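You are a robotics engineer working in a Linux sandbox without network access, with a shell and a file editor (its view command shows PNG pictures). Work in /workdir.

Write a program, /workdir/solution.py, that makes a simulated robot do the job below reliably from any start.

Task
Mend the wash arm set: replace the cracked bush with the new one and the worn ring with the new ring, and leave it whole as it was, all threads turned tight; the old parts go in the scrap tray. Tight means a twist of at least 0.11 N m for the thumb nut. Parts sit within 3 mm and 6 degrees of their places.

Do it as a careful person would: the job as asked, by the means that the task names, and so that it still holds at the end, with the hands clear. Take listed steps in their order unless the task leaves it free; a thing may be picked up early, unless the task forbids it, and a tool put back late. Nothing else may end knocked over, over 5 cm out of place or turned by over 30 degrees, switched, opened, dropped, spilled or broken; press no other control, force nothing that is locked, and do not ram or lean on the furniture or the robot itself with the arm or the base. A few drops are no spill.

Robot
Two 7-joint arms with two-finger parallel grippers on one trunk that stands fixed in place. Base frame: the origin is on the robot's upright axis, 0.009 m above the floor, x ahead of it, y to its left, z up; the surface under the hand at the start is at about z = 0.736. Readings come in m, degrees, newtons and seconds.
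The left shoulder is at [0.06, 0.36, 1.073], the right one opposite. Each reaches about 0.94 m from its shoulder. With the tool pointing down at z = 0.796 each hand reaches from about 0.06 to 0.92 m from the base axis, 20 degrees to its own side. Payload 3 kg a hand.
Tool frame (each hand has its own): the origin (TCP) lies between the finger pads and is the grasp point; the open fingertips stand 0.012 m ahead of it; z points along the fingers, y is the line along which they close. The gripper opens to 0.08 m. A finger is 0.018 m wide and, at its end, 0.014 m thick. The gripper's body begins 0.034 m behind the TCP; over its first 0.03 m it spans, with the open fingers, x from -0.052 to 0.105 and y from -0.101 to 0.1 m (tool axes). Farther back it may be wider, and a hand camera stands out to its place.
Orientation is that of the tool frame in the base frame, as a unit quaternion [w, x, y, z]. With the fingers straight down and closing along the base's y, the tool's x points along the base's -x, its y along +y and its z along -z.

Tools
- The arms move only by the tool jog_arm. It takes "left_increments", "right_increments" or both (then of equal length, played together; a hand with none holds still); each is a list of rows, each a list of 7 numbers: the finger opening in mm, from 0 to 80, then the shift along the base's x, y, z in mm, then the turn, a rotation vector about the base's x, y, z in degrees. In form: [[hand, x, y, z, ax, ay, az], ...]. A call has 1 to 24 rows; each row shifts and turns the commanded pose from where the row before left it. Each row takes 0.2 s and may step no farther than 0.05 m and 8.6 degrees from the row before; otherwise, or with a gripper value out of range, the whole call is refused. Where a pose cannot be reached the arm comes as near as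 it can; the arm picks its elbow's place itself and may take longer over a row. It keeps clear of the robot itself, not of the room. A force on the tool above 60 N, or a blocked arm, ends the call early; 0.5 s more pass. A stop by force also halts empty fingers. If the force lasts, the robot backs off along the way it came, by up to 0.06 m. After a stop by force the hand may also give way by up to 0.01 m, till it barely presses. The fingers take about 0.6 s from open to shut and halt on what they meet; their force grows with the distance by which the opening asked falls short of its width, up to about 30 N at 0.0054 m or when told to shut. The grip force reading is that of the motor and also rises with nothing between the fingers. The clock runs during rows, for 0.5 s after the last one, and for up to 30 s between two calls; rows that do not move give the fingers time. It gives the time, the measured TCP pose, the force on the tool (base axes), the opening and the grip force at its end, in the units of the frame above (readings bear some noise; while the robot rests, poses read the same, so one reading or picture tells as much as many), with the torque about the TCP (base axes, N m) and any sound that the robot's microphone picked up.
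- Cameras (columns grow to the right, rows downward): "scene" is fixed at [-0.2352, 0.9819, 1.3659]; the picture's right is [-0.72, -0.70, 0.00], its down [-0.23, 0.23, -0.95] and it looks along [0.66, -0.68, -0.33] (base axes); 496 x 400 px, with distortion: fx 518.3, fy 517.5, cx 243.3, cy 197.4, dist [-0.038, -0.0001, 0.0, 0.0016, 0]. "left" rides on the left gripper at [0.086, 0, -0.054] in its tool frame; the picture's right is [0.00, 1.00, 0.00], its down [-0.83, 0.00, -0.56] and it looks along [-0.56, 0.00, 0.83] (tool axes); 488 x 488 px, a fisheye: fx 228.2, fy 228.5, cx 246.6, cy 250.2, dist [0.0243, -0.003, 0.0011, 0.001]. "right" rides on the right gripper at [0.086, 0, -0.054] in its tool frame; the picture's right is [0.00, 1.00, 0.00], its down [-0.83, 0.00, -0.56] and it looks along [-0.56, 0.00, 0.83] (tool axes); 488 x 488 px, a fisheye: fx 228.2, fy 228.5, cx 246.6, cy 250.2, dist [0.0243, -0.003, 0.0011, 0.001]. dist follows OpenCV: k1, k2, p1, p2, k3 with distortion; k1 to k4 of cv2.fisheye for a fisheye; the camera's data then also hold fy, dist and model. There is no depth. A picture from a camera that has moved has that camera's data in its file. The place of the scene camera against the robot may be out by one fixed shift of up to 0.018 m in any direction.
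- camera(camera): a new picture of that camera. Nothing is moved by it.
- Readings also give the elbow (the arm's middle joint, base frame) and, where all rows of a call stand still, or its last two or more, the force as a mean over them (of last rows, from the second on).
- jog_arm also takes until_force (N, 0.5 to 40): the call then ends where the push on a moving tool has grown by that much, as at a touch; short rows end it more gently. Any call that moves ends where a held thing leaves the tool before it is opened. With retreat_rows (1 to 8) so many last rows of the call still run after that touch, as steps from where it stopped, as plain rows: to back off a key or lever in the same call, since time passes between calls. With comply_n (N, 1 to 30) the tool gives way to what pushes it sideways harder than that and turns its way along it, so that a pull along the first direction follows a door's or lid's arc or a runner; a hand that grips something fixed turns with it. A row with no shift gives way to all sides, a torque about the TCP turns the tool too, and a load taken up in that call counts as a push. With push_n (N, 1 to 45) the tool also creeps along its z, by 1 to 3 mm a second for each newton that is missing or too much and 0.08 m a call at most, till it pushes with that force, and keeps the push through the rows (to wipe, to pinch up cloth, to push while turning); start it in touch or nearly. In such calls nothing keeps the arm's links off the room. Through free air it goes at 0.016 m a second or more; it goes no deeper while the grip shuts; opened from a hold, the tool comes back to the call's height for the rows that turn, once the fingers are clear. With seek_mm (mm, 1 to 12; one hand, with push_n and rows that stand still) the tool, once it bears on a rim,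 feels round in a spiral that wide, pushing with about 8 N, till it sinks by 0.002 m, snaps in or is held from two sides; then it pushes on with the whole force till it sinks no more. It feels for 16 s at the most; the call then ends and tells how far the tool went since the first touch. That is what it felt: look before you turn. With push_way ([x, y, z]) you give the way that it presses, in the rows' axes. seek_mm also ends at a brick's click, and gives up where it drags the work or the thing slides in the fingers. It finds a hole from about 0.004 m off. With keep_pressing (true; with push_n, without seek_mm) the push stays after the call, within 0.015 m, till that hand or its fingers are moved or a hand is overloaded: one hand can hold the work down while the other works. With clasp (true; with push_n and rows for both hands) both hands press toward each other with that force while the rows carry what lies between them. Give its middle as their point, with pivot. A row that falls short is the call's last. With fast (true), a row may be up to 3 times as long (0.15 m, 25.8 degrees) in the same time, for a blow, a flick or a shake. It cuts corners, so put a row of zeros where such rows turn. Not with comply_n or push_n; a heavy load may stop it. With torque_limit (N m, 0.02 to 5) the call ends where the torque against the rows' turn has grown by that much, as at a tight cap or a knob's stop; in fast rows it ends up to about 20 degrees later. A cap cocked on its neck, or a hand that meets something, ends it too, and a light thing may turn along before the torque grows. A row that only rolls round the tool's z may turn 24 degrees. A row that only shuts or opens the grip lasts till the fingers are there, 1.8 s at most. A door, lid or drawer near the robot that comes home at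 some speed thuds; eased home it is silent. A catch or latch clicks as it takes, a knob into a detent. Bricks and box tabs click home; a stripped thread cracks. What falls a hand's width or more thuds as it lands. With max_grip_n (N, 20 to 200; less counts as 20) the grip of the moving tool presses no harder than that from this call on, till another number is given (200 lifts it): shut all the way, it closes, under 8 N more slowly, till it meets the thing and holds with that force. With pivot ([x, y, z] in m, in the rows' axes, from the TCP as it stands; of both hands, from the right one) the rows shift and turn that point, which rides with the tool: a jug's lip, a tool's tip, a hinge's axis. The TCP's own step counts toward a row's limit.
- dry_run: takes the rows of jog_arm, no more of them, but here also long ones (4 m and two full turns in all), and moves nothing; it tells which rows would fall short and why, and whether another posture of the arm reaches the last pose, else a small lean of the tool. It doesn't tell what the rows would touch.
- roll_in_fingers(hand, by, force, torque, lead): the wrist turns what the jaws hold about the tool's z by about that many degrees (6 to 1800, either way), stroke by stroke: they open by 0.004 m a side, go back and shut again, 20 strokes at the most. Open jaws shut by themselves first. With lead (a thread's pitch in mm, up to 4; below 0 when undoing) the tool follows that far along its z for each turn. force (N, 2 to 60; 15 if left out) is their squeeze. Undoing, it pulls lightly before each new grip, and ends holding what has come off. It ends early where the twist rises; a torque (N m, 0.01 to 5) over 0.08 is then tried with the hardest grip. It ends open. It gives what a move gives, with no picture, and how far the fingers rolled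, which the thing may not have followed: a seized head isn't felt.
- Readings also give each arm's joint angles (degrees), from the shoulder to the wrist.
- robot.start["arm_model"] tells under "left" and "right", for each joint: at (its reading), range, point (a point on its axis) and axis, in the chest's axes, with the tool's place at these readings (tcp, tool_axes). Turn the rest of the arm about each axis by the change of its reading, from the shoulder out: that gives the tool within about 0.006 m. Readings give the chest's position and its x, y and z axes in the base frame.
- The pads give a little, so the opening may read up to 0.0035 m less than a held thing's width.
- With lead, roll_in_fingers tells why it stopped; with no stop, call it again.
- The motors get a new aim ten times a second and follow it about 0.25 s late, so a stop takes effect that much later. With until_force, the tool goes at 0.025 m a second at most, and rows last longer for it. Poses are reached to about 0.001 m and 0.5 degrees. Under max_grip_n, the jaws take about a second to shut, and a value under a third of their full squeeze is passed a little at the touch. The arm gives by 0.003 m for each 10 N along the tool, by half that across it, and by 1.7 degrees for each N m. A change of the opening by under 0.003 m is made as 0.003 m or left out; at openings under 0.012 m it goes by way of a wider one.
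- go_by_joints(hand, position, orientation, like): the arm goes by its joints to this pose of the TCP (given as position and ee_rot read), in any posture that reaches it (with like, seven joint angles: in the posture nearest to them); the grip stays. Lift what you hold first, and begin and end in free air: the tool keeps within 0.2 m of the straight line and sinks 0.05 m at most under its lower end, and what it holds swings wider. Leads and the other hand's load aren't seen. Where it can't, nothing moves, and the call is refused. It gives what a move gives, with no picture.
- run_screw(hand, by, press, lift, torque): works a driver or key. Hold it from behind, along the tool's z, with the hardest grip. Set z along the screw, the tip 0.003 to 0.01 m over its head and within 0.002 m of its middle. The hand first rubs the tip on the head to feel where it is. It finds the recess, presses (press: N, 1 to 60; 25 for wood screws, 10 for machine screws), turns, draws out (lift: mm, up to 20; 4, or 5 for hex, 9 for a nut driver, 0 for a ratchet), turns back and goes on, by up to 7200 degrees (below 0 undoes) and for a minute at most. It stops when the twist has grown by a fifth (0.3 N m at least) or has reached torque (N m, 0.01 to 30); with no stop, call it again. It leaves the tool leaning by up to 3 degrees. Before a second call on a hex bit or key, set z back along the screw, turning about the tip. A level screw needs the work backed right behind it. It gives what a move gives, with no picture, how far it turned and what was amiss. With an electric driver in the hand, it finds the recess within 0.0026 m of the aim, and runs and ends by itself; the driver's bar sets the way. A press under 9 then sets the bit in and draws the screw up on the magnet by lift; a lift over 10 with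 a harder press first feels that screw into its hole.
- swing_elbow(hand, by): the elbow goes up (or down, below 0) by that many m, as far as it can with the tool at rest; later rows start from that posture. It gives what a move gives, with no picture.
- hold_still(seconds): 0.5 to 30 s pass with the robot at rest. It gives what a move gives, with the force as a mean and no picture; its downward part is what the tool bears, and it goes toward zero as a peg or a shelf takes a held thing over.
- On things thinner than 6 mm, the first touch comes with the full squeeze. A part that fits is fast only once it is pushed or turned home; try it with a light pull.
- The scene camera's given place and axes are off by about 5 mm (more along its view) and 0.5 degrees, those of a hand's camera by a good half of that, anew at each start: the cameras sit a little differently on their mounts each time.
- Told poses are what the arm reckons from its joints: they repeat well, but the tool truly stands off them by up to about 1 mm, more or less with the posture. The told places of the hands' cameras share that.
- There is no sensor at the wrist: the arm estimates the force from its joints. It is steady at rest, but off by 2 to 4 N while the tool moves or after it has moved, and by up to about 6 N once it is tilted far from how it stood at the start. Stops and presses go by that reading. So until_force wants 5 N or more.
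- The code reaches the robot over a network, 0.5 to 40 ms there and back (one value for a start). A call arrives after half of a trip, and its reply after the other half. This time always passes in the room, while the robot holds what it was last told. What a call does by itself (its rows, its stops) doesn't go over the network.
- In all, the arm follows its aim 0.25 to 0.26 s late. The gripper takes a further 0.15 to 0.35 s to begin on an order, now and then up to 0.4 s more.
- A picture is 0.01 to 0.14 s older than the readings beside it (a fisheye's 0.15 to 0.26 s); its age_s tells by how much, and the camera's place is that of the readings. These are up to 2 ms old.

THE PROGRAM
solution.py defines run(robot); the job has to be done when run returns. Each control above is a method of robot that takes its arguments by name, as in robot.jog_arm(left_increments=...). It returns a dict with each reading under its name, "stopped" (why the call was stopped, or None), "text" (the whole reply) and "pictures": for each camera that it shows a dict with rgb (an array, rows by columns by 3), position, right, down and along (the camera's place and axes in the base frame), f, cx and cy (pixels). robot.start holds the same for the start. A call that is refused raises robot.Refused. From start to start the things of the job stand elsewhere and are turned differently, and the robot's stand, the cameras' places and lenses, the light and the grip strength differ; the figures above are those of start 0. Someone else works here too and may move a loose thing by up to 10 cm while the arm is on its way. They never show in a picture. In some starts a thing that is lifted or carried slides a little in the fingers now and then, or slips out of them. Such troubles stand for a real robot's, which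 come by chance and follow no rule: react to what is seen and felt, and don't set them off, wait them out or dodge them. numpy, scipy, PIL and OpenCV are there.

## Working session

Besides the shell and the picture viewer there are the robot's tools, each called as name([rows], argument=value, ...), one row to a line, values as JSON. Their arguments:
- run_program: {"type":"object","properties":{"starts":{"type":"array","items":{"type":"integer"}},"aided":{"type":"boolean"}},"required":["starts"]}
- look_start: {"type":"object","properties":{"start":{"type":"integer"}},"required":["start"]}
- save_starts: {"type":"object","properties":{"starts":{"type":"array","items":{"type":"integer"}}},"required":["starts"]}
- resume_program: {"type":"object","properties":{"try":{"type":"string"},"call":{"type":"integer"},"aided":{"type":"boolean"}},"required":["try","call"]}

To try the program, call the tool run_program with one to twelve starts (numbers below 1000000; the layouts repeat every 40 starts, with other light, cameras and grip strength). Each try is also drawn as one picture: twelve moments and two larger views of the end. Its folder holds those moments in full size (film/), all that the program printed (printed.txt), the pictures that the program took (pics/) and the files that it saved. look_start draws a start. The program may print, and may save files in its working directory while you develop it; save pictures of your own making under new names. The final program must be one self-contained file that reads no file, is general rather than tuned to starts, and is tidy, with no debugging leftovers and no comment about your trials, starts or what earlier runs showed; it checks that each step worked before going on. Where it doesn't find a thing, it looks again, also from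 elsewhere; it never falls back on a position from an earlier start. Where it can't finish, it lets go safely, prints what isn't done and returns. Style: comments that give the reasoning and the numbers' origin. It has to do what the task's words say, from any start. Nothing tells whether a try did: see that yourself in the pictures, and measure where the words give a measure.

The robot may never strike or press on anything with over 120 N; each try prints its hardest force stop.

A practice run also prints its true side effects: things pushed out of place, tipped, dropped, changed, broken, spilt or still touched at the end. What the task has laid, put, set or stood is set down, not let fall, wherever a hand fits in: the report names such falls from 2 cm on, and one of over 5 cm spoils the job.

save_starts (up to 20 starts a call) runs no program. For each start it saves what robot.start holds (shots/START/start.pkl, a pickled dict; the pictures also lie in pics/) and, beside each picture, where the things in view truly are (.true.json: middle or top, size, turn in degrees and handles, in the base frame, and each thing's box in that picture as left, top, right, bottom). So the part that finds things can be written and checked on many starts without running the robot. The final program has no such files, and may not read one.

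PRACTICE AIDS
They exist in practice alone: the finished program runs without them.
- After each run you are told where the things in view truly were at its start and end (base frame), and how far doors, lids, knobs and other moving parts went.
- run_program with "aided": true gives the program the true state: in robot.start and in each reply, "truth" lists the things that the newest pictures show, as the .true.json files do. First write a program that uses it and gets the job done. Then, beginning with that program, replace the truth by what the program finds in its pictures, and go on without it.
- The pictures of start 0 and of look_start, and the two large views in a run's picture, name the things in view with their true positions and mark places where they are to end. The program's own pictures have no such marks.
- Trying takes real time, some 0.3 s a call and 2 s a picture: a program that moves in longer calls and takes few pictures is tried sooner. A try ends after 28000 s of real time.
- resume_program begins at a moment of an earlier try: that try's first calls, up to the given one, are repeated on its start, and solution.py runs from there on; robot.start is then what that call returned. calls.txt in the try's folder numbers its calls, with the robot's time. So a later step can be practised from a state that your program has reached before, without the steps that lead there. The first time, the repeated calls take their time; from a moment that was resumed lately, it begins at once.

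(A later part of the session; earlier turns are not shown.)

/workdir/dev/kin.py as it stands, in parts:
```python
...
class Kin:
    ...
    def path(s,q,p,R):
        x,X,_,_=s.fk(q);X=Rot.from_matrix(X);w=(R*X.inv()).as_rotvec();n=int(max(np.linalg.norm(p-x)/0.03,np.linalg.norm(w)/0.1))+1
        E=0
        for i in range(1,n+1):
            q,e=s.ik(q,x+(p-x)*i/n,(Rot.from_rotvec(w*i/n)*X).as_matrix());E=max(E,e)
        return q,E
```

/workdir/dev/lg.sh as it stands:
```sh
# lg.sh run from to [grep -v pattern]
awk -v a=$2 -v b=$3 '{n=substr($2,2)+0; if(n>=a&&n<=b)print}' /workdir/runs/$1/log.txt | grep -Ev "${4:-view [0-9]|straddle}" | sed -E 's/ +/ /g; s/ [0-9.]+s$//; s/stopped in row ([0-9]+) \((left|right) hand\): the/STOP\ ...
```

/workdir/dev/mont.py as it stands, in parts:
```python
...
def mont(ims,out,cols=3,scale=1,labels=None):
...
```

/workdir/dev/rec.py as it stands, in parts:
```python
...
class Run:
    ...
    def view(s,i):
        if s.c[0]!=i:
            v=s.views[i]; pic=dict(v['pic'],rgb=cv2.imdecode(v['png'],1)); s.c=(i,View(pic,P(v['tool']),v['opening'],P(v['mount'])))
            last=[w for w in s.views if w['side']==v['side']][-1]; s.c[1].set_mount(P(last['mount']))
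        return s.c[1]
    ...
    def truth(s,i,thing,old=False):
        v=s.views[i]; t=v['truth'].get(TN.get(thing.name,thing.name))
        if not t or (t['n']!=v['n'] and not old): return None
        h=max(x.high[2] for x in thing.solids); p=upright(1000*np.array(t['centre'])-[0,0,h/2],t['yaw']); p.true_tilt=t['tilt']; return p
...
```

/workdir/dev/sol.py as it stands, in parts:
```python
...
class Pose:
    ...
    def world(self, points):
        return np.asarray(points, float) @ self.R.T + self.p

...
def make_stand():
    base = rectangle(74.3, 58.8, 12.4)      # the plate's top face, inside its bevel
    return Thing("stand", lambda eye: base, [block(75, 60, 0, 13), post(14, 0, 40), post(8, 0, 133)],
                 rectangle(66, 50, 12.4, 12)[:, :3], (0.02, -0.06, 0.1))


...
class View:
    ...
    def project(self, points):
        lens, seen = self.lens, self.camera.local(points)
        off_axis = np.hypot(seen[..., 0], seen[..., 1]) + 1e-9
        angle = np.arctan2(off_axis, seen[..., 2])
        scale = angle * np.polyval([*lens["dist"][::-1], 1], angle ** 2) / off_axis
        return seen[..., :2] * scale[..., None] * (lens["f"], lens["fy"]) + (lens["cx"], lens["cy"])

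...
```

```bash
cd /workdir && sh dev/lg.sh 013_start4 120 260 "view [0-9]|straddle|see (scrap|thumb|worn|steel)" 200
```

```text
 192.7 #120 jog_ l 4 [ 0.3 -0.1 150.8 -0.1 -0.3 0. ] -> [662.3 205.1 922.8] o 50.4 F [ 0.2 0.5 -2.7] M [0.25, 0.01, -0.22] 
 192.7 #121 see grey wash arm v29 g1 m 0.55 vis 0.98 [678.6 137.5 757. ] err [ 0.6 -0.5 -0. ] yaw 0.4
 192.7 #121 > scrap cracked bush
 192.7 #121 > pick_up cracked bush right 0
 192.7 #121 > reach_for cracked bush
 197.5 #123 jog_ l 15 [124.8 -11.9 0.6 25.2 -39.8 -72. ] -> [787.5 192.7 923.4] o 62.4 F [-0.4 -0.7 -1.5] M [0.35, -0.21, -0.12] 
 197.5 #124 see stand v30 g1 m 0.77 vis 0.83 [790.3 193.7 757.4] err [ 1.3 -1.3 0.9] yaw -0.1
 197.5 #124 see cracked bush v30 g1 m 0.81 vis 0.75 [789.5 193.8 796.8] err [ 0.5 -1.2 -0.2]
 197.5 #124 > descend left 10
 199.5 #125 jog_ l 4 [ 0.3 -0.6 -99.5 -0.2 0.2 0.2] -> [787.2 192.5 823.7] o 62.4 F [-0.2 -0.4 -1.6] M [0.27, -0.12, -0.28] 
 200.6 #126 jog_ l 1 [ 0.6 -0.4 -9.8 0.1 -0.2 -0.2] {uf: 7} -> [788.2 192.2 814.1] o 62.4 F [ 0.2 0.4 -1.4] M [0.22, 0.04, -0.32] 
 202.2 #127 jog_ l 1 [0. 0. 0. 0. 0. 0.] -> [788.1 192.7 814.7] o 40.2 F [ 2.2 0.4 -0.6] M [0.37, 0.12, -0.28] 
 202.2 #127 > lift left
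 206.1 #128 jog_ l 5 [ 0. 0. 84. -0.1 -0. -0. ] {uf: 12} -> [788.2 192.7 898.8] o 40.2 F [-0.2 0. -2.5] M [0.3, -0.29, -0.35] 
 206.8 #129 jog_ l 1 [ 0. 0. 24.6 -0.1 -0. -0. ] -> [787.9 193.1 921.5] o 40.2 F [ 1.7 0.1 -0.6] M [0.29, 0.06, -0.17] 
 206.8 #129 > lay_down left right 0
 206.8 #129 > carry_to left 12
 208.8 #131 jog_ l 7 [-131.9 -235.9 1.9 0.4 0. -5.9] -> [656.1 -42.7 925.1] o 40.2 F [ 1.2 1. -1.4] M [0.29, -0.1, -0.3] 
 208.8 #132 see cracked bush v31 g10 m 0.44 vis 1.00 [658.2 -42.6 908. ] err [0.1 0.3 0. ] tilt 1.1/0
 208.8 #132 see stand v31 g1 m 0.85 vis 0.92 [788.7 191.8 757.4] err [-0.3 -2.2 0.9] yaw -0.1
 208.8 #132 see grey wash arm v31 g1 m 0.61 vis 0.96 [677.9 136.8 756.3] err [-0.1 -1.2 -0.7] yaw 0.2
 208.8 #132 see new bush v31 g1 m 0.81 vis 1.00 [694. 305.1 757.1] err [-0. -3.9 0.1]
 208.8 #132 see new ring v31 g1 m 0.77 vis 1.00 [568.3 337.1 757.2] err [ 1.3 -4.9 0.2] !!
 208.8 #132 > set_down left 12
 211.0 #133 jog_ l 5 [ -0.1 -0.1 -135.8 -0.4 0.3 -0.1] -> [656.5 -44.1 789.7] o 40.2 F [ 0.8 0.3 -1.4] M [0.28, -0.1, -0.26] 
 212.4 #134 jog_ l 2 [ -0.5 1.3 -23.2 0.4 0. -0. ] {uf: 7} -> [656.2 -43.1 774.7] o 40.2 F [ 1. -2.5 -1.1] M [0.33, -0.06, 0.1] STOP2 force; the commanded pose now lies on the row's line, as far along
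 213.3 #135 jog_ l 1 [0. 0. 0. 0. 0. 0.] -> [656.3 -42.7 774.6] o 54.3 F [-0.1 -0.7 -2.4] M [0.32, -0.04, -0.18] 
 214.7 #136 jog_ l 4 [ -0.3 -0.1 148.8 -0.1 0.1 0.1] -> [655.5 -42.6 923.4] o 54.3 F [ 0.2 0.2 -0.2] M [0.24, -0.08, -0.27] 
 214.7 #137 see cracked bush v32 g1 m 0.89 vis 1.00 [658.1 -43.3 757.5] err [ 1.1 -1.3 0.5]
 214.7 #137 see cracked bush v32 g1 m 0.89 vis 1.00 [658.2 -43.3 757.6] err [ 1.1 -1.3 0.6] tilt 0.4/0
 214.7 #137 > pick_up cracked bush right 0
 221.3 #138 jog_ l 24 [-231.5 516.4 121.6 -20.6 42.1 138.6] -> [ 424.8 473.3 1045.5] o 54.3 F [ 2.2 0.7 -0.6] M [0.19, 0.22, -0.28] 
 222.2 #139 jog_ l 2 [-24. 56.2 12.4 0. 0. 15.4] -> [ 400.5 529.1 1057.9] o 54.3 F [ 1. 0.1 -2.3] M [0.45, 0.0, -0.24] 
 226.2 #141 jog_ r 14 [ 258.4 485.6 -133.8 -0.2 0.1 -16.1] -> [660.1 -44.2 922.3] o 62.4 F [-0.2 -1.7 -1.1] M [0.32, 0.0, -0.01] 
 226.2 #142 see stand v33 g1 m 0.92 vis 0.94 [787.3 193.4 757.4] err [-1.7 -0.6 0.9] yaw -0.5
 226.2 #142 see grey wash arm v33 g1 m 0.67 vis 0.89 [676.1 137.8 757.5] err [-1.9 -0.2 0.5] yaw -0.2
 226.2 #142 see cracked bush v33 g1 m 0.87 vis 1.00 [656.4 -42.2 757.3] err [-0.6 -0.2 0.3]
 226.2 #142 see cracked bush v33 g1 m 0.88 vis 1.00 [656.7 -42.5 756.9] err [-0.4 -0.4 -0.1] tilt 1.2/0
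 226.2 #142 see cracked bush v33 g1 m 0.87 vis 1.00 [656.4 -42.2 757.4] err [-0.6 -0.2 0.4]
 229.0 #143 jog_ r 4 [ -3.7 2. -93.4 -0. -0.2 0.2] -> [655.9 -41.6 829.3] o 62.4 F [-1.4 -1.9 0.6] M [0.35, -0.13, 0.08] 
 229.0 #144 see cracked bush v34 g1 m 0.86 vis 1.00 [656.8 -42. 757.2] err [-0.2 -0. 0.2]
 229.0 #144 see cracked bush v34 g1 m 0.86 vis 1.00 [656.9 -42.1 757.1] err [-0.1 -0. 0.1] tilt 0.2/0
 229.0 #144 see cracked bush v34 g1 m 0.85 vis 1.00 [656.7 -42. 757.4] err [-0.3 0. 0.4]
 229.0 #144 > descend right 18
 230.4 #145 jog_ r 2 [ 0.8 -0.4 -37.4 -0.2 0.1 -0.2] -> [657.3 -41.4 792.4] o 62.4 F [-0.6 -0.9 0.5] M [0.2, -0.19, 0.16] 
 231.7 #146 jog_ r 1 [ -0.6 -0.6 -18.5 0.5 -0.1 0.2] {uf: 7} -> [656.8 -42. 773.9] o 62.4 F [-0.2 -1.5 1.7] M [0.35, -0.1, 0.12] 
 233.3 #147 jog_ r 1 [0. 0. 0. 0. 0. 0.] -> [656.6 -42.2 773.5] o 41.1 F [-0.8 -0.7 2.7] M [0.25, -0.17, 0.15] 
 233.3 #147 > lift right
 234.8 #148 jog_ r 5 [ 0. 0. 149.9 -0.2 0.1 -0. ] -> [656. -42.5 923.5] o 41.1 F [-1.3 -0.9 -0.7] M [0.22, -0.13, 0.0] 
 234.8 #148 > carry_to right 8
 236.4 #150 jog_ r 4 [100.3 -77.5 -0.1 0.1 -0. -0.2] -> [ 756.4 -119.6 923.1] o 41.1 F [-1.3 -0.9 -1.4] M [0.24, -0.13, 0.02] 
 236.4 #151 see cracked bush v35 g10 m 0.78 vis 0.99 [ 757. -120.5 906.9] err [ 0. 0.5 -0.1] tilt 0.4/0
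 236.4 #151 > set_down right 8
 238.5 #152 jog_ r 5 [ -0.1 -0.4 -131.2 -0. -0.2 0. ] -> [ 757.2 -119.7 792.9] o 41.1 F [ 0.4 -0.9 0.3] M [0.11, 0.01, 0.06] 
 240.1 #153 jog_ r 2 [ -0.9 -0.3 -23.3 -0. -0. 0. ] {uf: 7} -> [ 756.3 -120.3 777.7] o 41.1 F [ 0.4 -0.9 -0.2] M [0.29, 0.02, 0.17] STOP2 force; the commanded pose now lies on the row's line, as far a
 241.2 #154 jog_ r 1 [0. 0. 0. 0. 0. 0.] -> [ 756.2 -120.3 777.6] o 50.1 F [ 0.6 -1.1 -0.7] M [0.31, 0.07, 0.18] 
 242.6 #155 jog_ r 4 [ 0.1 0.3 145.8 -0. -0.1 0. ] -> [ 756.5 -120.3 923.5] o 50.1 F [ 0.3 -0.9 0.5] M [0.25, 0.03, -0.04] 
 242.6 #156 see cracked bush v36 g1 m 0.89 vis 1.00 [ 755.9 -120.7 761.2] err [-1.1 0.3 0.2]
 242.6 #156 > mount new bush
 242.6 #156 > pick_up new bush left 47
 246.4 #157 jog_ r 14 [-356.5 -409.7 133.9 -0. 0.2 15.9] -> [ 398.9 -530.5 1057.7] o 50.1 F [-0.4 0.3 0.4] M [0.18, -0.08, 0.04] 
 250.7 #159 jog_ l 14 [ 293.5 -224. -134.5 0.3 0. -106. ] -> [694.2 306.3 923.1] o 62.1 F [ 0.8 1.2 -0.5] M [-0.06, 0.18, -0.13] 
 250.7 #160 see stand v37 g1 m 0.84 vis 0.82 [790.2 194.2 757.4] err [1.2 0.2 0.9] yaw -0.1
 250.7 #160 see grey wash arm v37 g1 m 0.67 vis 0.94 [680.1 137.3 757.9] err [ 2.1 -0.7 0.9] yaw -0.0
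 250.7 #160 see cracked bush v37 g1 m 0.79 vis 0.62 [ 758.4 -123.9 761.8] err [ 1.4 -2.9 0.8]
 250.7 #160 see new ring v37 g1 m 0.83 vis 1.00 [567.2 341.1 757.2] err [ 0.2 -0.9 0.2]
 250.7 #160 see new bush v37 g1 m 0.80 vis 1.00 [694.1 309.2 757.9] err [0.1 0.2 0.9]
 250.7 #160 see new bush v37 g1 m 0.79 vis 1.00 [694.1 309.1 757.5] err [0.1 0.1 0.5]
 252.6 #161 jog_ l 4 [ -0.1 2.8 -94.1 -0.1 0.2 0.3] -> [693.9 308.5 829.5] o 62.1 F [ 2.5 2.6 -0.1] M [0.0, 0.31, -0.09] 
 252.6 #162 see new bush v38 g1 m 0.91 vis 1.00 [694.2 309.5 758.1] err [0.2 0.5 1.1]
 252.6 #162 see new bush v38 g1 m 0.89 vis 1.00 [694.1 309.2 757.6] err [0.1 0.2 0.6]
 252.6 #162 > descend left 18
 254.1 #163 jog_ l 2 [ 0.2 0.7 -37.4 -0.1 -0.1 -0.2] -> [694.3 308.7 792.3] o 62.1 F [ 0. 2.8 -1.5] M [-0.13, 0.15, -0.04] 
 255.3 #164 jog_ l 1 [ -0.2 0.5 -18.2 -0.1 -0.1 0.3] {uf: 7} -> [693.7 309.8 774.2] o 62.1 F [ 0.8 1.9 -1.7] M [-0.16, 0.05, -0.25] 
 257.1 #165 jog_ l 1 [0. 0. 0. 0. 0. 0.] -> [693.6 309.7 773.7] o 40.8 F [ 0.3 1.2 -3. ] M [0.01, 0.03, -0.22] 
 257.1 #165 > lift left
 258.7 #166 jog_ l 5 [ 0. 0. 149.7 0.1 0.2 -0. ] -> [693.2 310.1 922.7] o 40.2 F [ 0. 2. -2.2] M [-0.03, 0.18, -0.3] 
 258.7 #166 > lay_down left left 47
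 258.7 #166 > carry_to left 12
 260.0 #168 jog_ l 4 [20.8 13.5 0.7 0.3 0. 29.8] -> [714.3 323.9 923.9] o 40.2 F [-0.1 2.6 -1.5] M [-0.08, 0.19, -0.08] 
 260.0 #169 see new bush v39 g10 m 0.77 vis 0.99 [714.7 323. 908. ] err [ 0.7 -0. 1. ] tilt 0.1/0
 260.0 #169 see cracked bush v39 g1 m 0.78 vis 0.75 [ 759.1 -124.5 761.5] err [ 2.1 -3.5 0.5]
 260.0 #169 see new ring v39 g1 m 0.84 vis 1.00 [567.7 340.7 757.4] err [ 0.7 -1.3 0.4]
 260.0 #169 > set_down left 12
 262.2 #170 jog_ l 5 [ -0.3 -0.3 -136.5 -0. 0.2 0.2] -> [714.1 322.3 787.7] o 40.2 F [ 0.5 1.6 -0.3] M [0.18, 0.12, -0.19] 
 263.7 #171 jog_ l 2 [ -0.1 1.3 -22.3 0. -0.2 -0. ] {uf: 7} -> [714.6 323.9 773.5] o 40.2 F [ 1. 2.3 -0.1] M [0.08, 0.43, -0.15] STOP2 force; the commanded pose now lies on the row's line, as far alon
 264.8 #172 jog_ l 1 [0. 0. 0. 0. 0. 0.] -> [714.5 323.9 773.4] o 54.0 F [ 0.8 2.3 -0.5] M [0.08, 0.46, -0.14] 
 266.1 #173 jog_ l 4 [ -0.5 -0.3 150. 0. -0.2 -0. ] -> [713.8 323.9 923.1] o 54.0 F [-1.1 1.8 -2.5] M [0.02, -0.11, -0.22] 
 266.1 #174 see new bush v40 g1 m 0.82 vis 1.00 [714.8 323.3 757.9] err [0.8 0.3 0.9]
 266.1 #174 > pick_up new bush left 47
 271.6 #176 jog_ l 18 [ -1.9 -1.2 0.3 9.4 -46.4 -92.5] -> [711.4 321.8 923.9] o 62.1 F [ 1.2 1.3 -0.8] M [0.16, -0.07, -0.24] 
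 271.6 #177 see stand v41 g1 m 0.68 vis 0.85 [790.9 193.6 757.4] err [ 1.9 -0.4 0.9] yaw -0.8
 271.6 #177 see new bush v41 g1 m 0.80 vis 1.00 [714.9 322.2 757.9] err [ 0.9 -0.8 0.9]
 271.6 #177 see new bush v41 g1 m 0.79 vis 1.00 [714.8 322.2 757.5] err [ 0.8 -0.8 0.5]
 273.4 #178 jog_ l 4 [ 0.5 -0.2 -94.9 0.2 0.4 0.2] -> [711.8 321.6 829.7] o 62.1 F [1. 0. 0.6] M [0.28, 0.04, -0.25] 
 273.4 #179 see new bush v42 g1 m 0.83 vis 1.00 [715.1 322.8 758.3] err [ 1.1 -0.2 1.3]
 273.4 #179 see new bush v42 g1 m 0.81 vis 1.00 [714.9 322.8 757.6] err [ 0.9 -0.2 0.6]
 273.4 #179 > descend left 18
 274.8 #180 jog_ l 2 [ 0.2 0.5 -37.6 0. -0.4 0.2] -> [712.4 322. 792. ] o 62.1 F [-0.2 0.6 -1. ] M [0.27, -0.01, -0.25] 
 276.1 #181 jog_ l 1 [ -0.4 0.1 -17.9 -0.2 0. -0.2] {uf: 7} -> [712.2 322.5 773.4] o 62.1 F [-0.3 1.3 0.8] M [0.02, 0.15, -0.01] 
 277.7 #182 jog_ l 1 [0. 0. 0. 0. 0. 0.] -> [711.8 322.7 773.3] o 40.5 F [ 1. -1. 0.5] M [0.29, 0.14, 0.01] 
 277.7 #182 > lift left
 279.4 #183 jog_ l 6 [ 0. 0. 150.1 0.2 0. 0. ] -> [711.7 323. 923.2] o 40.5 F [ 1.8 0.7 -2.3] M [0.34, -0.1, -0.41] 
 279.4 #183 > thread new bush
 280.9 #185 jog_ l 4 [ 76.6 -131. 0.2 0.1 0.2 20.6] -> [787.7 191.2 924.1] o 40.5 F [ 0.9 1.4 -1.6] M [0.07, 0.01, -0.39] 
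 280.9 #186 see stand v43 g1 m 0.91 vis 0.51 [790.5 193.7 757.4] err [ 1.5 -0.3 0.9] yaw -0.0
 280.9 #186 see new bush v43 g10 m 0.84 vis 1.00 [790. 193.1 908.2] err [ 0.8 -0.1 1.2] tilt 2.0/1
 282.4 #187 jog_ l 2 [ 0.5 0.7 -13.7 -0.2 -0.1 0.1] -> [788.3 191.8 910.3] o 40.5 F [ 0.1 0.5 -0.6] M [0.14, 0.17, -0.36] 
 284.0 #188 jog_ l 5 [ -0.1 0.1 -99.9 0.2 -0.1 -0.3] {uf: 7} -> [788.8 192.7 891.9] o 40.5 F [0.6 0.4 0.1] M [0.23, 0.01, -0.05] STOP2 force; the commanded pose now lies on the row's line, as far alon
 284.0 #188 > lift left
 284.8 #189 jog_ l 1 [0. 0. 5.5 0.1 0.1 0. ] {uf: 12} -> [788.6 192.7 897.2] o 40.5 F [ 0.1 0.3 -1.2] M [0.26, -0.02, -0.27] 
 285.5 #190 jog_ l 1 [ 0. 0. 26.2 0.1 0.1 0. ] -> [788.1 192. 923.5] o 40.5 F [ 0.2 -0.4 -1.6] M [0.48, -0.05, -0.3] 
 286.2 #191 jog_ l 1 [ 0.1 -0.1 -0.1 -0.2 -0.3 -0.2] -> [789.1 192.4 923.5] o 40.5 F [ 0.1 0.4 -1.7] M [0.26, -0.19, -0.08] 
 286.2 #192 see stand v44 g1 m 0.91 vis 0.49 [790.6 193.4 757.4] err [ 1.6 -0.6 0.9] yaw -0.0
 286.2 #192 see new bush v44 g10 m 0.81 vis 1.00 [791.3 193.5 907.9] err [ 0.2 -0.5 0.9] tilt 0.5/1
 287.7 #193 jog_ l 2 [ -0.6 -0.2 -13.5 0.2 0. 0.2] -> [787.9 191.3 910.5] o 40.5 F [ 1.8 1.3 -1.7] M [0.33, 0.05, -0.38] 
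 289.3 #194 jog_ l 6 [ 0.6 0.9 -100.5 0.2 0.1 -0.3] {uf: 7} -> [788.2 192.2 891.6] o 40.5 F [ 1.2 -0.1 -0.8] M [0.24, 0.04, -0.35] STOP2 force; the commanded pose now lies on the row's line, as far al
 289.3 #194 > lift left
 290.1 #195 jog_ l 1 [0. 0. 5.4 0. 0. 0. ] {uf: 12} -> [788. 192.3 896.4] o 40.5 F [ 1.1 1.2 -1.3] M [0.17, -0.11, -0.51] 
 290.8 #196 jog_ l 1 [ 0. 0. 27. 0. 0. 0.] -> [788.3 193.4 923.4] o 40.5 F [ 1. 1.4 -2.6] M [0.22, -0.02, -0.35] 
 291.5 #197 jog_ l 1 [ 0.2 -1.2 0. -0.4 -0.2 -0.3] -> [788.2 191.2 924.1] o 40.5 F [ 2.4 -0.4 -2.5] M [0.31, 0.15, -0.16] 
 291.5 #198 see stand v45 g1 m 0.93 vis 0.48 [790.7 193.4 757.4] err [ 1.7 -0.6 0.9] yaw -0.1
 291.5 #198 see new bush v45 g10 m 0.84 vis 1.00 [790.7 192.4 908.5] err [0.5 0.3 0.5] tilt 1.5/0
 293.1 #199 jog_ l 2 [ 1.6 0.9 -14. 0.3 0.1 0.3] -> [790.2 191.5 909.1] o 40.5 F [ 1.4 0.4 -1.3] M [0.34, -0.06, -0.11] 
 294.6 #200 jog_ l 5 [ -0.4 0.6 -99. -0.2 -0.1 -0.2] {uf: 7} -> [790.5 191.8 894.3] o 40.5 F [-0.3 0.9 -0.8] M [0.11, -0.16, -0.52] STOP2 force; the commanded pose now lies on the row's line, as far a
 294.6 #200 > lift left
 295.4 #201 jog_ l 1 [ 0. 0. 2.8 -0.2 -0.1 -0. ] {uf: 12} -> [790. 191.7 897.3] o 40.5 F [ 0.6 -0.3 -1.2] M [0.38, -0.15, -0.38] 
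 296.2 #202 jog_ l 1 [ 0. 0. 26.1 0.3 0.2 0. ] -> [789.9 191.8 922.7] o 40.5 F [ 0.7 0.8 -0.8] M [0.1, -0.03, -0.27] 
 296.9 #203 jog_ l 1 [-1.6 0.3 0.7 -0.2 -0.1 -0.2] -> [788.6 192.4 923.8] o 40.5 F [ 1.2 1.2 -1.2] M [0.31, -0.07, -0.23] 
 296.9 #204 see stand v46 g1 m 0.90 vis 0.48 [790.7 193.1 757.4] err [ 1.7 -0.9 0.9] yaw -0.0
 296.9 #204 see new bush v46 g10 m 0.83 vis 1.00 [791. 193.3 908.4] err [0.9 0.1 1.4] tilt 1.4/1
 298.4 #205 jog_ l 2 [ 0.5 1.1 -13.9 -0.2 -0.1 0.3] -> [788.5 193.2 910.3] o 40.5 F [-0.6 -0.7 -1. ] M [0.29, -0.05, -0.28] 
 300.2 #206 jog_ l 6 [ 0.6 0.3 -100.4 0.3 0.1 -0.3] {uf: 7} -> [788.1 193.3 890.7] o 40.5 F [-2.3 0.3 0.2] M [0.32, 0.06, -0.29] STOP2 force; the commanded pose now lies on the row's line, as far alon
 300.2 #206 > lift left
 300.9 #207 jog_ l 1 [0. 0. 6.1 0.2 0.2 0. ] {uf: 12} -> [788.5 193.5 896.6] o 40.5 F [ 1.2 -0.2 -3.7] M [0.38, -0.11, -0.3] 
 301.6 #208 jog_ l 1 [ 0. 0. 26.8 -0.2 -0.1 -0. ] -> [788.3 193.8 922.8] o 40.5 F [ 1.6 1.8 -3.7] M [0.41, -0.14, -0.18] 
 302.4 #209 jog_ l 1 [ 0. -1.6 0.6 0.2 0.1 -0.2] -> [788.6 191.7 924.3] o 40.5 F [ 0.1 0.9 -2.2] M [0.26, -0.12, -0.39] 
 302.4 #210 see stand v47 g1 m 0.91 vis 0.48 [791.1 193.7 757.4] err [ 2.1 -0.3 0.9] yaw 0.0
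 302.4 #210 see new bush v47 g10 m 0.83 vis 1.00 [791.4 193. 909. ] err [ 0.4 -0.1 1. ] tilt 0.7/1
 303.8 #211 jog_ l 2 [ -1.1 2. -14.6 0.1 0. -0.2] -> [787.3 193.7 909.9] o 40.5 F [ 1.3 2. -2.3] M [0.12, -0.23, -0.33] 
 308.6 #212 jog_ l 6 [ 0.2 0. -100.2 -0.2 -0.1 0.4] {uf: 7} -> [787.8 193.3 813.6] o 40.5 F [ 0.4 0.6 -0.1] M [0.08, 0.04, -0.19] STOP6 force; the commanded pose now lies on the row's line, as far alo
 309.7 #213 jog_ l 1 [0. 0. 0. 0. 0. 0.] -> [787.8 193.3 813.6] o 56.4 F [ 0.8 0.8 -0.5] M [0.08, 0.04, -0.19] 
 311.0 #214 jog_ l 4 [ 0. 0. 109.8 0.1 0. 0. ] -> [787.8 194.2 922.9] o 56.4 F [ 0.6 -0.4 -2.8] M [0.23, -0.14, -0.3] 
 311.0 #215 see stand v48 g1 m 0.78 vis 0.77 [790.8 193.1 757.4] err [ 1.8 -0.9 0.9] yaw -0.0
 311.0 #215 see new bush v48 g1 m 0.80 vis 0.76 [790.4 193.4 797.7] err [ 1.4 -1.6 0.7]
 311.0 #215 > lay_ready new ring
 311.0 #216 > mount grey wash arm
 311.0 #216 > pick_up grey wash arm left 0
 315.1 #218 jog_ l 15 [-124.4 10.1 0.5 -24.9 39.7 71.8] -> [663.4 204.4 924.1] o 56.4 F [ 1.2 1.6 -0.3] M [0.23, 0.16, -0.26] 
 315.1 #219 see stand v49 g1 m 0.67 vis 0.90 [789.9 194.5 757.4] err [0.9 0.5 0.9] yaw -0.1
 315.1 #219 see cracked bush v49 g1 m 0.88 vis 0.79 [ 759. -123.5 761.3] err [ 2. -2.5 0.3]
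 315.1 #219 see new ring v49 g1 m 0.82 vis 1.00 [567.6 340.8 757.3] err [ 0.6 -1.2 0.3]
 315.1 #219 see grey wash arm v49 g1 m 0.57 vis 0.98 [678.9 137.3 756.8] err [ 0.9 -0.7 -0.2] yaw 0.4
 315.1 #219 see grey wash arm v49 g1 m 0.56 vis 0.98 [678.9 137.4 757.4] err [ 0.9 -0.6 0.4] yaw 0.5
 317.1 #220 jog_ l 4 [ -1.7 -0.2 -97.2 -0.4 -0.3 0.2] -> [661.9 204. 826.6] o 56.4 F [ 1.5 2.2 -2.3] M [0.12, 0.23, -0.17] 
 317.1 #221 see grey wash arm v50 g1 m 0.57 vis 0.91 [678.6 137.5 756.9] err [ 0.6 -0.5 -0.1] yaw 0.1
 317.1 #221 see grey wash arm v50 g1 m 0.56 vis 0.91 [678.5 137.5 757.3] err [ 0.5 -0.5 0.3] yaw 0.1
 317.1 #221 > descend left 30
 318.4 #222 jog_ l 1 [ -0.2 0.5 -24.8 0.2 -0.1 0.2] -> [661.8 203.5 802.8] o 56.4 F [ 1.9 2.3 -0.6] M [0.03, 0.2, -0.09] 
 320.1 #223 jog_ l 2 [ -0.1 1. -31. -0.1 0.2 -0.4] {uf: 7} -> [661.7 205.3 771. ] o 56.4 F [ 1.3 1.5 -0.8] M [0.05, 0.23, -0.18] 
 321.7 #224 jog_ l 1 [0. 0. 0. 0. 0. 0.] -> [661.4 204.9 771. ] o 37.5 F [ 0.9 2.1 -1.3] M [0.07, 0.35, -0.17] 
 321.7 #224 > lift left
 323.6 #225 jog_ l 6 [ 0. 0. 152.4 0. -0.1 0. ] -> [661.4 205.7 923.7] o 37.5 F [ 0.8 1.8 -2.2] M [0.11, 0.17, -0.05] 
 323.6 #225 > thread grey wash arm
 324.5 #227 jog_ l 2 [52.3 41.1 -0.3 -0.1 -0.1 0.7] -> [713.8 246.9 923.6] o 37.5 F [ 0.5 0.8 -3.5] M [0.13, 0.23, -0.32] 
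 324.5 #228 see stand v51 g1 m 0.93 vis 0.37 [790.8 194.6 757.4] err [1.8 0.6 0.9] yaw -0.0
 324.5 #228 see grey wash arm v51 g10 m 0.64 vis 0.34 [731.9 180. 908.1] err [ 0.9 -0.2 -0.9] yaw 0.0 tilt 0.5/0
 326.4 #229 jog_ l 4 [ 58.9 14.6 -13.4 0.3 -0. -0.1] -> [773.5 261.1 909.6] o 37.5 F [-0.1 0.9 -2.1] M [0.19, 0.09, -0.2] 
 330.3 #230 jog_ l 5 [ -0.8 0.4 -83.4 -0.2 0.1 0.1] {uf: 7} -> [771.9 261.4 827.2] o 37.5 F [-0.1 0.7 -1.5] M [0.25, 0.09, 0.14] 
 331.2 #231 jog_ l 1 [0. 0. 0. 0. 0. 0.] -> [771.6 261.5 826.1] o 52.5 F [ 0.3 0.6 -2.3] M [0.16, 0.2, -0.03] 
 332.5 #232 jog_ l 4 [ 0. 0. 97.3 -0. 0.2 -0. ] -> [771.5 261.6 923.4] o 52.5 F [-0.3 1.8 -2.7] M [0.2, 0.08, -0.33] 
 332.5 #233 see stand v52 g1 m 0.89 vis 0.76 [790. 193.9 757.4] err [ 1. -0.1 0.9] yaw -0.2
 332.5 #233 see grey wash arm v52 g5 m 0.68 vis 0.84 [790.2 193.5 813. ] err [ 1.2 -0.5 0. ] yaw -0.1
 332.5 #233 > line_up grey wash arm
 332.5 #234 see stand v53 g1 m 0.90 vis 0.76 [790.1 194.1 757.4] err [1.1 0.1 0.9] yaw -0.1
 332.5 #234 see grey wash arm v53 g5 m 0.67 vis 0.84 [790.3 193.7 813. ] err [ 1.3 -0.3 -0. ] yaw -0.1
 332.5 #234 > mount new ring
 332.5 #234 > pick_up new ring left 0
 335.5 #236 jog_ l 6 [-203.9 79.2 0. 0.2 -0.1 -0.5] -> [567.6 341.1 923.2] o 49.5 F [ 0.2 1.8 -0.4] M [0.01, 0.04, -0.21] 
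 335.5 #237 see new ring v54 g1 m 0.88 vis 1.00 [567.3 341.6 757.5] err [ 0.3 -0.4 0.5]
 335.5 #237 see new ring v54 g1 m 0.88 vis 1.00 [567.3 341.6 757.4] err [ 0.3 -0.4 0.4]
 337.4 #238 jog_ l 4 [ -0.3 0.5 -94.3 0.1 0.3 -0. ] -> [567. 340.9 829.3] o 49.5 F [ 1.1 1.1 -1.6] M [0.07, 0.21, -0.15] 
 337.4 #239 see new ring v55 g1 m 0.89 vis 1.00 [567.1 341.8 757.8] err [ 0.1 -0.2 0.8]
 337.4 #239 see new ring v55 g1 m 0.89 vis 1.00 [567.1 341.6 757.5] err [ 0.1 -0.4 0.5]
 337.4 #239 > descend left 16
 338.8 #240 jog_ l 2 [ 0.1 0.7 -39.3 -0.1 -0.1 0. ] -> [567.6 341.3 790.2] o 49.5 F [-0.1 0.3 -1.5] M [0.16, 0.19, -0.21] 
 340.0 #241 jog_ l 1 [ -0.5 0.3 -16.2 -0.1 -0.1 0. ] {uf: 7} -> [567.1 342. 774.4] o 49.5 F [ 2.7 1.7 -0.6] M [0.15, 0.32, -0.06] 
 342.0 #242 jog_ l 1 [0. 0. 0. 0. 0. 0.] -> [567. 342.1 774.4] o 28.8 F [ 2.3 1.5 -0.7] M [0.15, 0.33, -0.11] 
 342.0 #242 > lift left
 343.5 #243 jog_ l 5 [ 0. 0. 149. -0. -0. 0.] -> [566.5 341.9 922.9] o 28.8 F [ 1. -0.1 -2.1] M [0.35, 0.26, -0.13] 
 343.5 #243 > thread new ring
 345.5 #245 jog_ l 7 [ 223.4 -147.3 0.5 0.1 -0.1 -0. ] -> [791. 195.4 923.5] o 28.5 F [ 0.3 1.9 -1.9] M [-0.12, 0.23, -0.22] 
 345.5 #246 see stand v56 g1 m 0.88 vis 0.75 [789.7 194.5 757.4] err [0.7 0.5 0.9] yaw -0.3
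 345.5 #246 see new ring v56 g10 m 0.81 vis 0.98 [790.7 194.3 905.9] err [ 0.7 -0.6 -0.1] tilt 0.8/0
 347.0 #247 jog_ l 2 [ -1. 0.2 -11.5 -0.1 -0.1 -0. ] -> [788.8 195.7 912.4] o 28.5 F [0.5 1.4 0.7] M [0.04, -0.01, -0.17] 
 348.7 #248 jog_ l 3 [ 1.2 -0.1 -56.4 -0. -0. -0. ] {uf: 7} -> [789.7 194.9 891.2] o 28.5 F [ 2.8 2.5 -1.6] M [-0.11, 0.27, -0.16] STOP2 force; the commanded pose now lies on the row's line, as far al
 348.7 #248 > lift left
 349.5 #249 jog_ l 1 [ 0. 0. 7.8 0. -0.1 0. ] {uf: 12} -> [790.2 195.3 899. ] o 28.5 F [ 1.1 1.1 -2.7] M [0.13, 0.31, -0.31] 
 350.2 #250 jog_ l 1 [ 0. 0. 24.4 -0. -0. -0. ] -> [789.9 195.4 923.5] o 28.5 F [ 0.3 2.4 -2.6] M [0.0, -0.02, -0.23] 
 351.0 #251 jog_ l 1 [ 0.1 0.2 -0.1 -0. -0. -0. ] -> [790. 195.2 923.8] o 28.5 F [ 0.9 2.3 -1.3] M [-0.08, 0.07, -0.33] 
 351.0 #252 see stand v57 g1 m 0.93 vis 0.75 [790. 194.2 757.4] err [1. 0.2 0.9] yaw -0.3
 351.0 #252 see new ring v57 g10 m 0.77 vis 0.97 [790.6 194.1 906.1] err [ 0.5 -0.8 0.1] tilt 0.9/0
 352.5 #253 jog_ l 2 [ -0.5 0.1 -11.6 -0. 0.2 -0. ] -> [788.8 195.6 911.9] o 28.5 F [ 0.8 2.3 -0.5] M [-0.09, 0.31, -0.17] 
 355.5 #254 jog_ l 3 [ 0.7 -0.3 -55.7 -0. 0.2 -0. ] {uf: 7} -> [789.6 194.9 858.2] o 28.5 F [-0.4 0.5 0.3] M [0.16, 0.14, -0.25] STOP3 force; the commanded pose now lies on the row's line, as far alon
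 356.6 #255 jog_ l 1 [0. 0. 0. 0. 0. 0.] -> [789.6 195.3 858. ] o 44.4 F [ 0.3 1.5 -0.4] M [0.14, 0.13, -0.26] 
 357.7 #256 jog_ l 3 [ 0. 0. 65.4 -0. 0.2 -0. ] -> [789.4 195.1 923.5] o 44.4 F [ 1.1 1.1 -1.5] M [0.01, 0.2, -0.22] 
 357.7 #257 see stand v58 g1 m 0.92 vis 0.75 [789.9 194.5 757.4] err [0.9 0.5 0.9] yaw -0.3
 357.7 #257 see new ring v58 g1 m 0.74 vis 0.85 [790.1 194.6 841.1] err [ 0.1 -0.4 0.1]
 357.7 #257 > mount steel rinse arm
 357.7 #257 > pick_up steel rinse arm left 0
 360.5 #259 jog_ l 5 [-181.9 -44.8 -0.1 0.3 -0.4 -1.9] -> [608.3 150. 923.7] o 56.4 F [ 0.5 1.2 -1.3] M [-0.04, 0.12, -0.24] 
 360.5 #260 see stand v59 g1 m 0.78 vis 0.60 [789.3 195. 757.4] err [0.3 1. 0.9] yaw -0.1
 360.5 #260 see cracked bush v59 g1 m 0.87 vis 0.81 [ 759.5 -122.6 761.4] err [ 2.5 -1.6 0.4]
```

```bash
cd /workdir/dev && cat dr.py mont.py && cat > /tmp/v.py <<'E'
import sys; sys.path.insert(0,'/workdir/dev')
from rec import *
r=Run('013_start4'); ims=[];lab=[]
for i in (43,48,51,52,56,58):
    v=r.view(i); st=r.truth(i,make_stand()); c=v.project(st.world((0,0,125))).astype(int)
    im=v.lens['rgb'][max(0,c[1]-50):c[1]+50,max(0,c[0]-50):c[0]+50]
    ims.append(cv2.resize(im,(400,400),interpolation=cv2.INTER_CUBIC)); lab.append(str(i))
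mont(ims,'/tmp/a.png',3,1,lab)
E
python3 /tmp/v.py
```

```text
"drawing helpers for sol views"
import numpy as np,cv2
def overlay(rgb,view,items,scale=2,flip=True,crop=None):
    im=cv2.resize(np.ascontiguousarray(rgb),None,fx=scale,fy=scale,interpolation=cv2.INTER_CUBIC);allp=[]
    for outline,pose,col in items:
        e=outline(pose.local(view.camera.p));px=(view.project(pose.world(e[:,:3]))+.5)*scale-.5;allp.append(px)
        for u,v in px:
            if abs(u)<1e5 and abs(v)<1e5: cv2.circle(im,(int(u*8),int(v*8)),6,col,-1,cv2.LINE_AA,3)
    if crop:
        c=np.clip(allp[0].mean(0),crop/2,im.shape[0]-crop/2).astype(int);im=im[c[1]-crop//2:c[1]+crop//2,c[0]-crop//2:c[0]+crop//2]
    return im[::-1,::-1] if flip else im
import sys,pickle,numpy as np,cv2
from PIL import Image
def load(f):
    if f.endswith('.pkl'):
        r=pickle.load(open(f,'rb')); return list(r['pictures'].values())[0]['rgb']
    return np.array(Image.open(f).convert('RGB'))
def mont(ims,out,cols=3,scale=1,labels=None):
    h=max(i.shape[0] for i in ims);w=max(i.shape[1] for i in ims)
    h=int(h*scale);w=int(w*scale)
    rows=-(-len(ims)//cols)
    M=np.zeros((rows*h,cols*w,3),np.uint8)
    for k,i in enumerate(ims):
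        i=cv2.resize(np.ascontiguousarray(i),(int(i.shape[1]*scale),int(i.shape[0]*scale)),interpolation=cv2.INTER_CUBIC if scale>=1 else cv2.INTER_AREA)
        if labels: cv2.putText(i,str(labels[k]),(3,14),0,0.45,(255,255,0),1)
        M[k//cols*h:k//cols*h+i.shape[0],k%cols*w:k%cols*w+i.shape[1]]=i
    Image.fromarray(M).save(out)
if __name__=='__main__':
    out,cols,scale=sys.argv[1],int(sys.argv[2]),float(sys.argv[3])
    mont([load(f)[::-1,::-1] if 'scene' not in f and 'film' not in f else load(f) for f in sys.argv[4:]],out,cols,scale,[f.split('/')[-1] for f in sys.argv[4:]])
```

View /tmp/a.png

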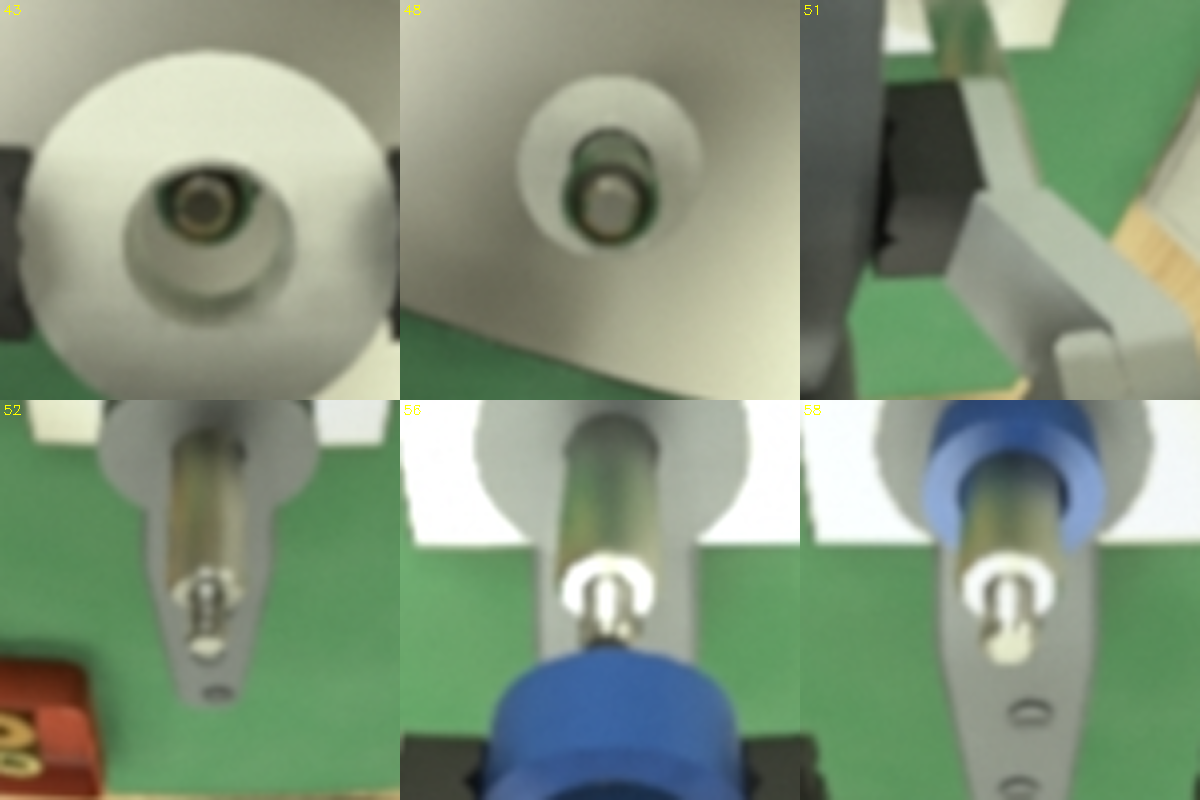

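```bash
cd /workdir && grep -l "left the tool" runs/*/*.txt | head -20; for f in $(grep -l "left the tool" runs/*/printed.txt runs/*/log.txt 2>/dev/null); do echo == $f; grep -B3 -A1 "left the tool" $f | cut -c1-220; done | head -60; ls runs | wc -l; ls runs | cut -c1-3 | uniq -c | tr '\n' ' '
```

```text
runs/010_start12/log.txt
runs/010_start9/log.txt
== runs/010_start12/log.txt
     after new bush [-130.4  -60.3    8. ] in hand [  1.6   0.  152.8] 121.0 0
     lie new ring [-281.4   28.3    1. ] in hand [ 0.3  0.8 69.1] -173.0 0
     grip new ring [-281.4   28.3    1. ] in hand [-0.4 -0.3  7.6] -173.0 0
  ! l t 78.3 p [-150.5   29.6   82.8] rot [10.   0.2 -0.1] F [-1.6, -0.7, -0.9] op 0.0 45.6 J [ 26  38   3 102  -3  41  41] stopped in row 4 (left hand): the held thing left the tool; the commanded pose is now the measur
     held new ring [-150.2   29.5    7. ] in hand [-0.6  0.1 75.8] 167.0 0
LOST l t 78.3 p [-150.5   29.6   82.8] rot [10.   0.2 -0.1] F [-1.6, -0.7, -0.9] op 0.0 45.6 J [ 26  38   3 102  -3  41  41] stopped in row 4 (left hand): the held thing left the tool; the commanded pose is now the measu
     lost new ring [-150.2   29.5    7. ] in hand [-0.6  0.1 75.8] 167.0 0
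== runs/010_start9/log.txt
     lie new bush [-168.   251.6    8. ] in hand [-0.2 -0.1 62. ] -130.0 0
     grip new bush [-168.   251.6    8. ] in hand [-0.4  0.3  5.7] -130.0 0
  ! l t 30.7 p [-169.   252.   167.8] rot [-12.   -0.1   0.2] F [-2.3, -0.6, -0.1] op 0.0 20.7 J [ 20  27  -8 106   5  47  -3] stopped in row 5 (left hand): the held thing left the tool; the commanded pose is now the mea
     held new bush [-168.   251.6    8. ] in hand [ -0.8  -1.1 159.8] -109.0 0
LOST l t 30.7 p [-169.   252.   167.8] rot [-12.   -0.1   0.2] F [-2.3, -0.6, -0.1] op 0.0 20.7 J [ 20  27  -8 106   5  47  -3] stopped in row 5 (left hand): the held thing left the tool; the commanded pose is now the me
     lost new bush [-168.   251.6    8. ] in hand [ -0.8  -1.1 159.8] -109.0 0
38
      1 003       1 004       1 005       1 006       1 007       1 008       1 009       8 010       8 011       3 012       8 013       4 014 
```

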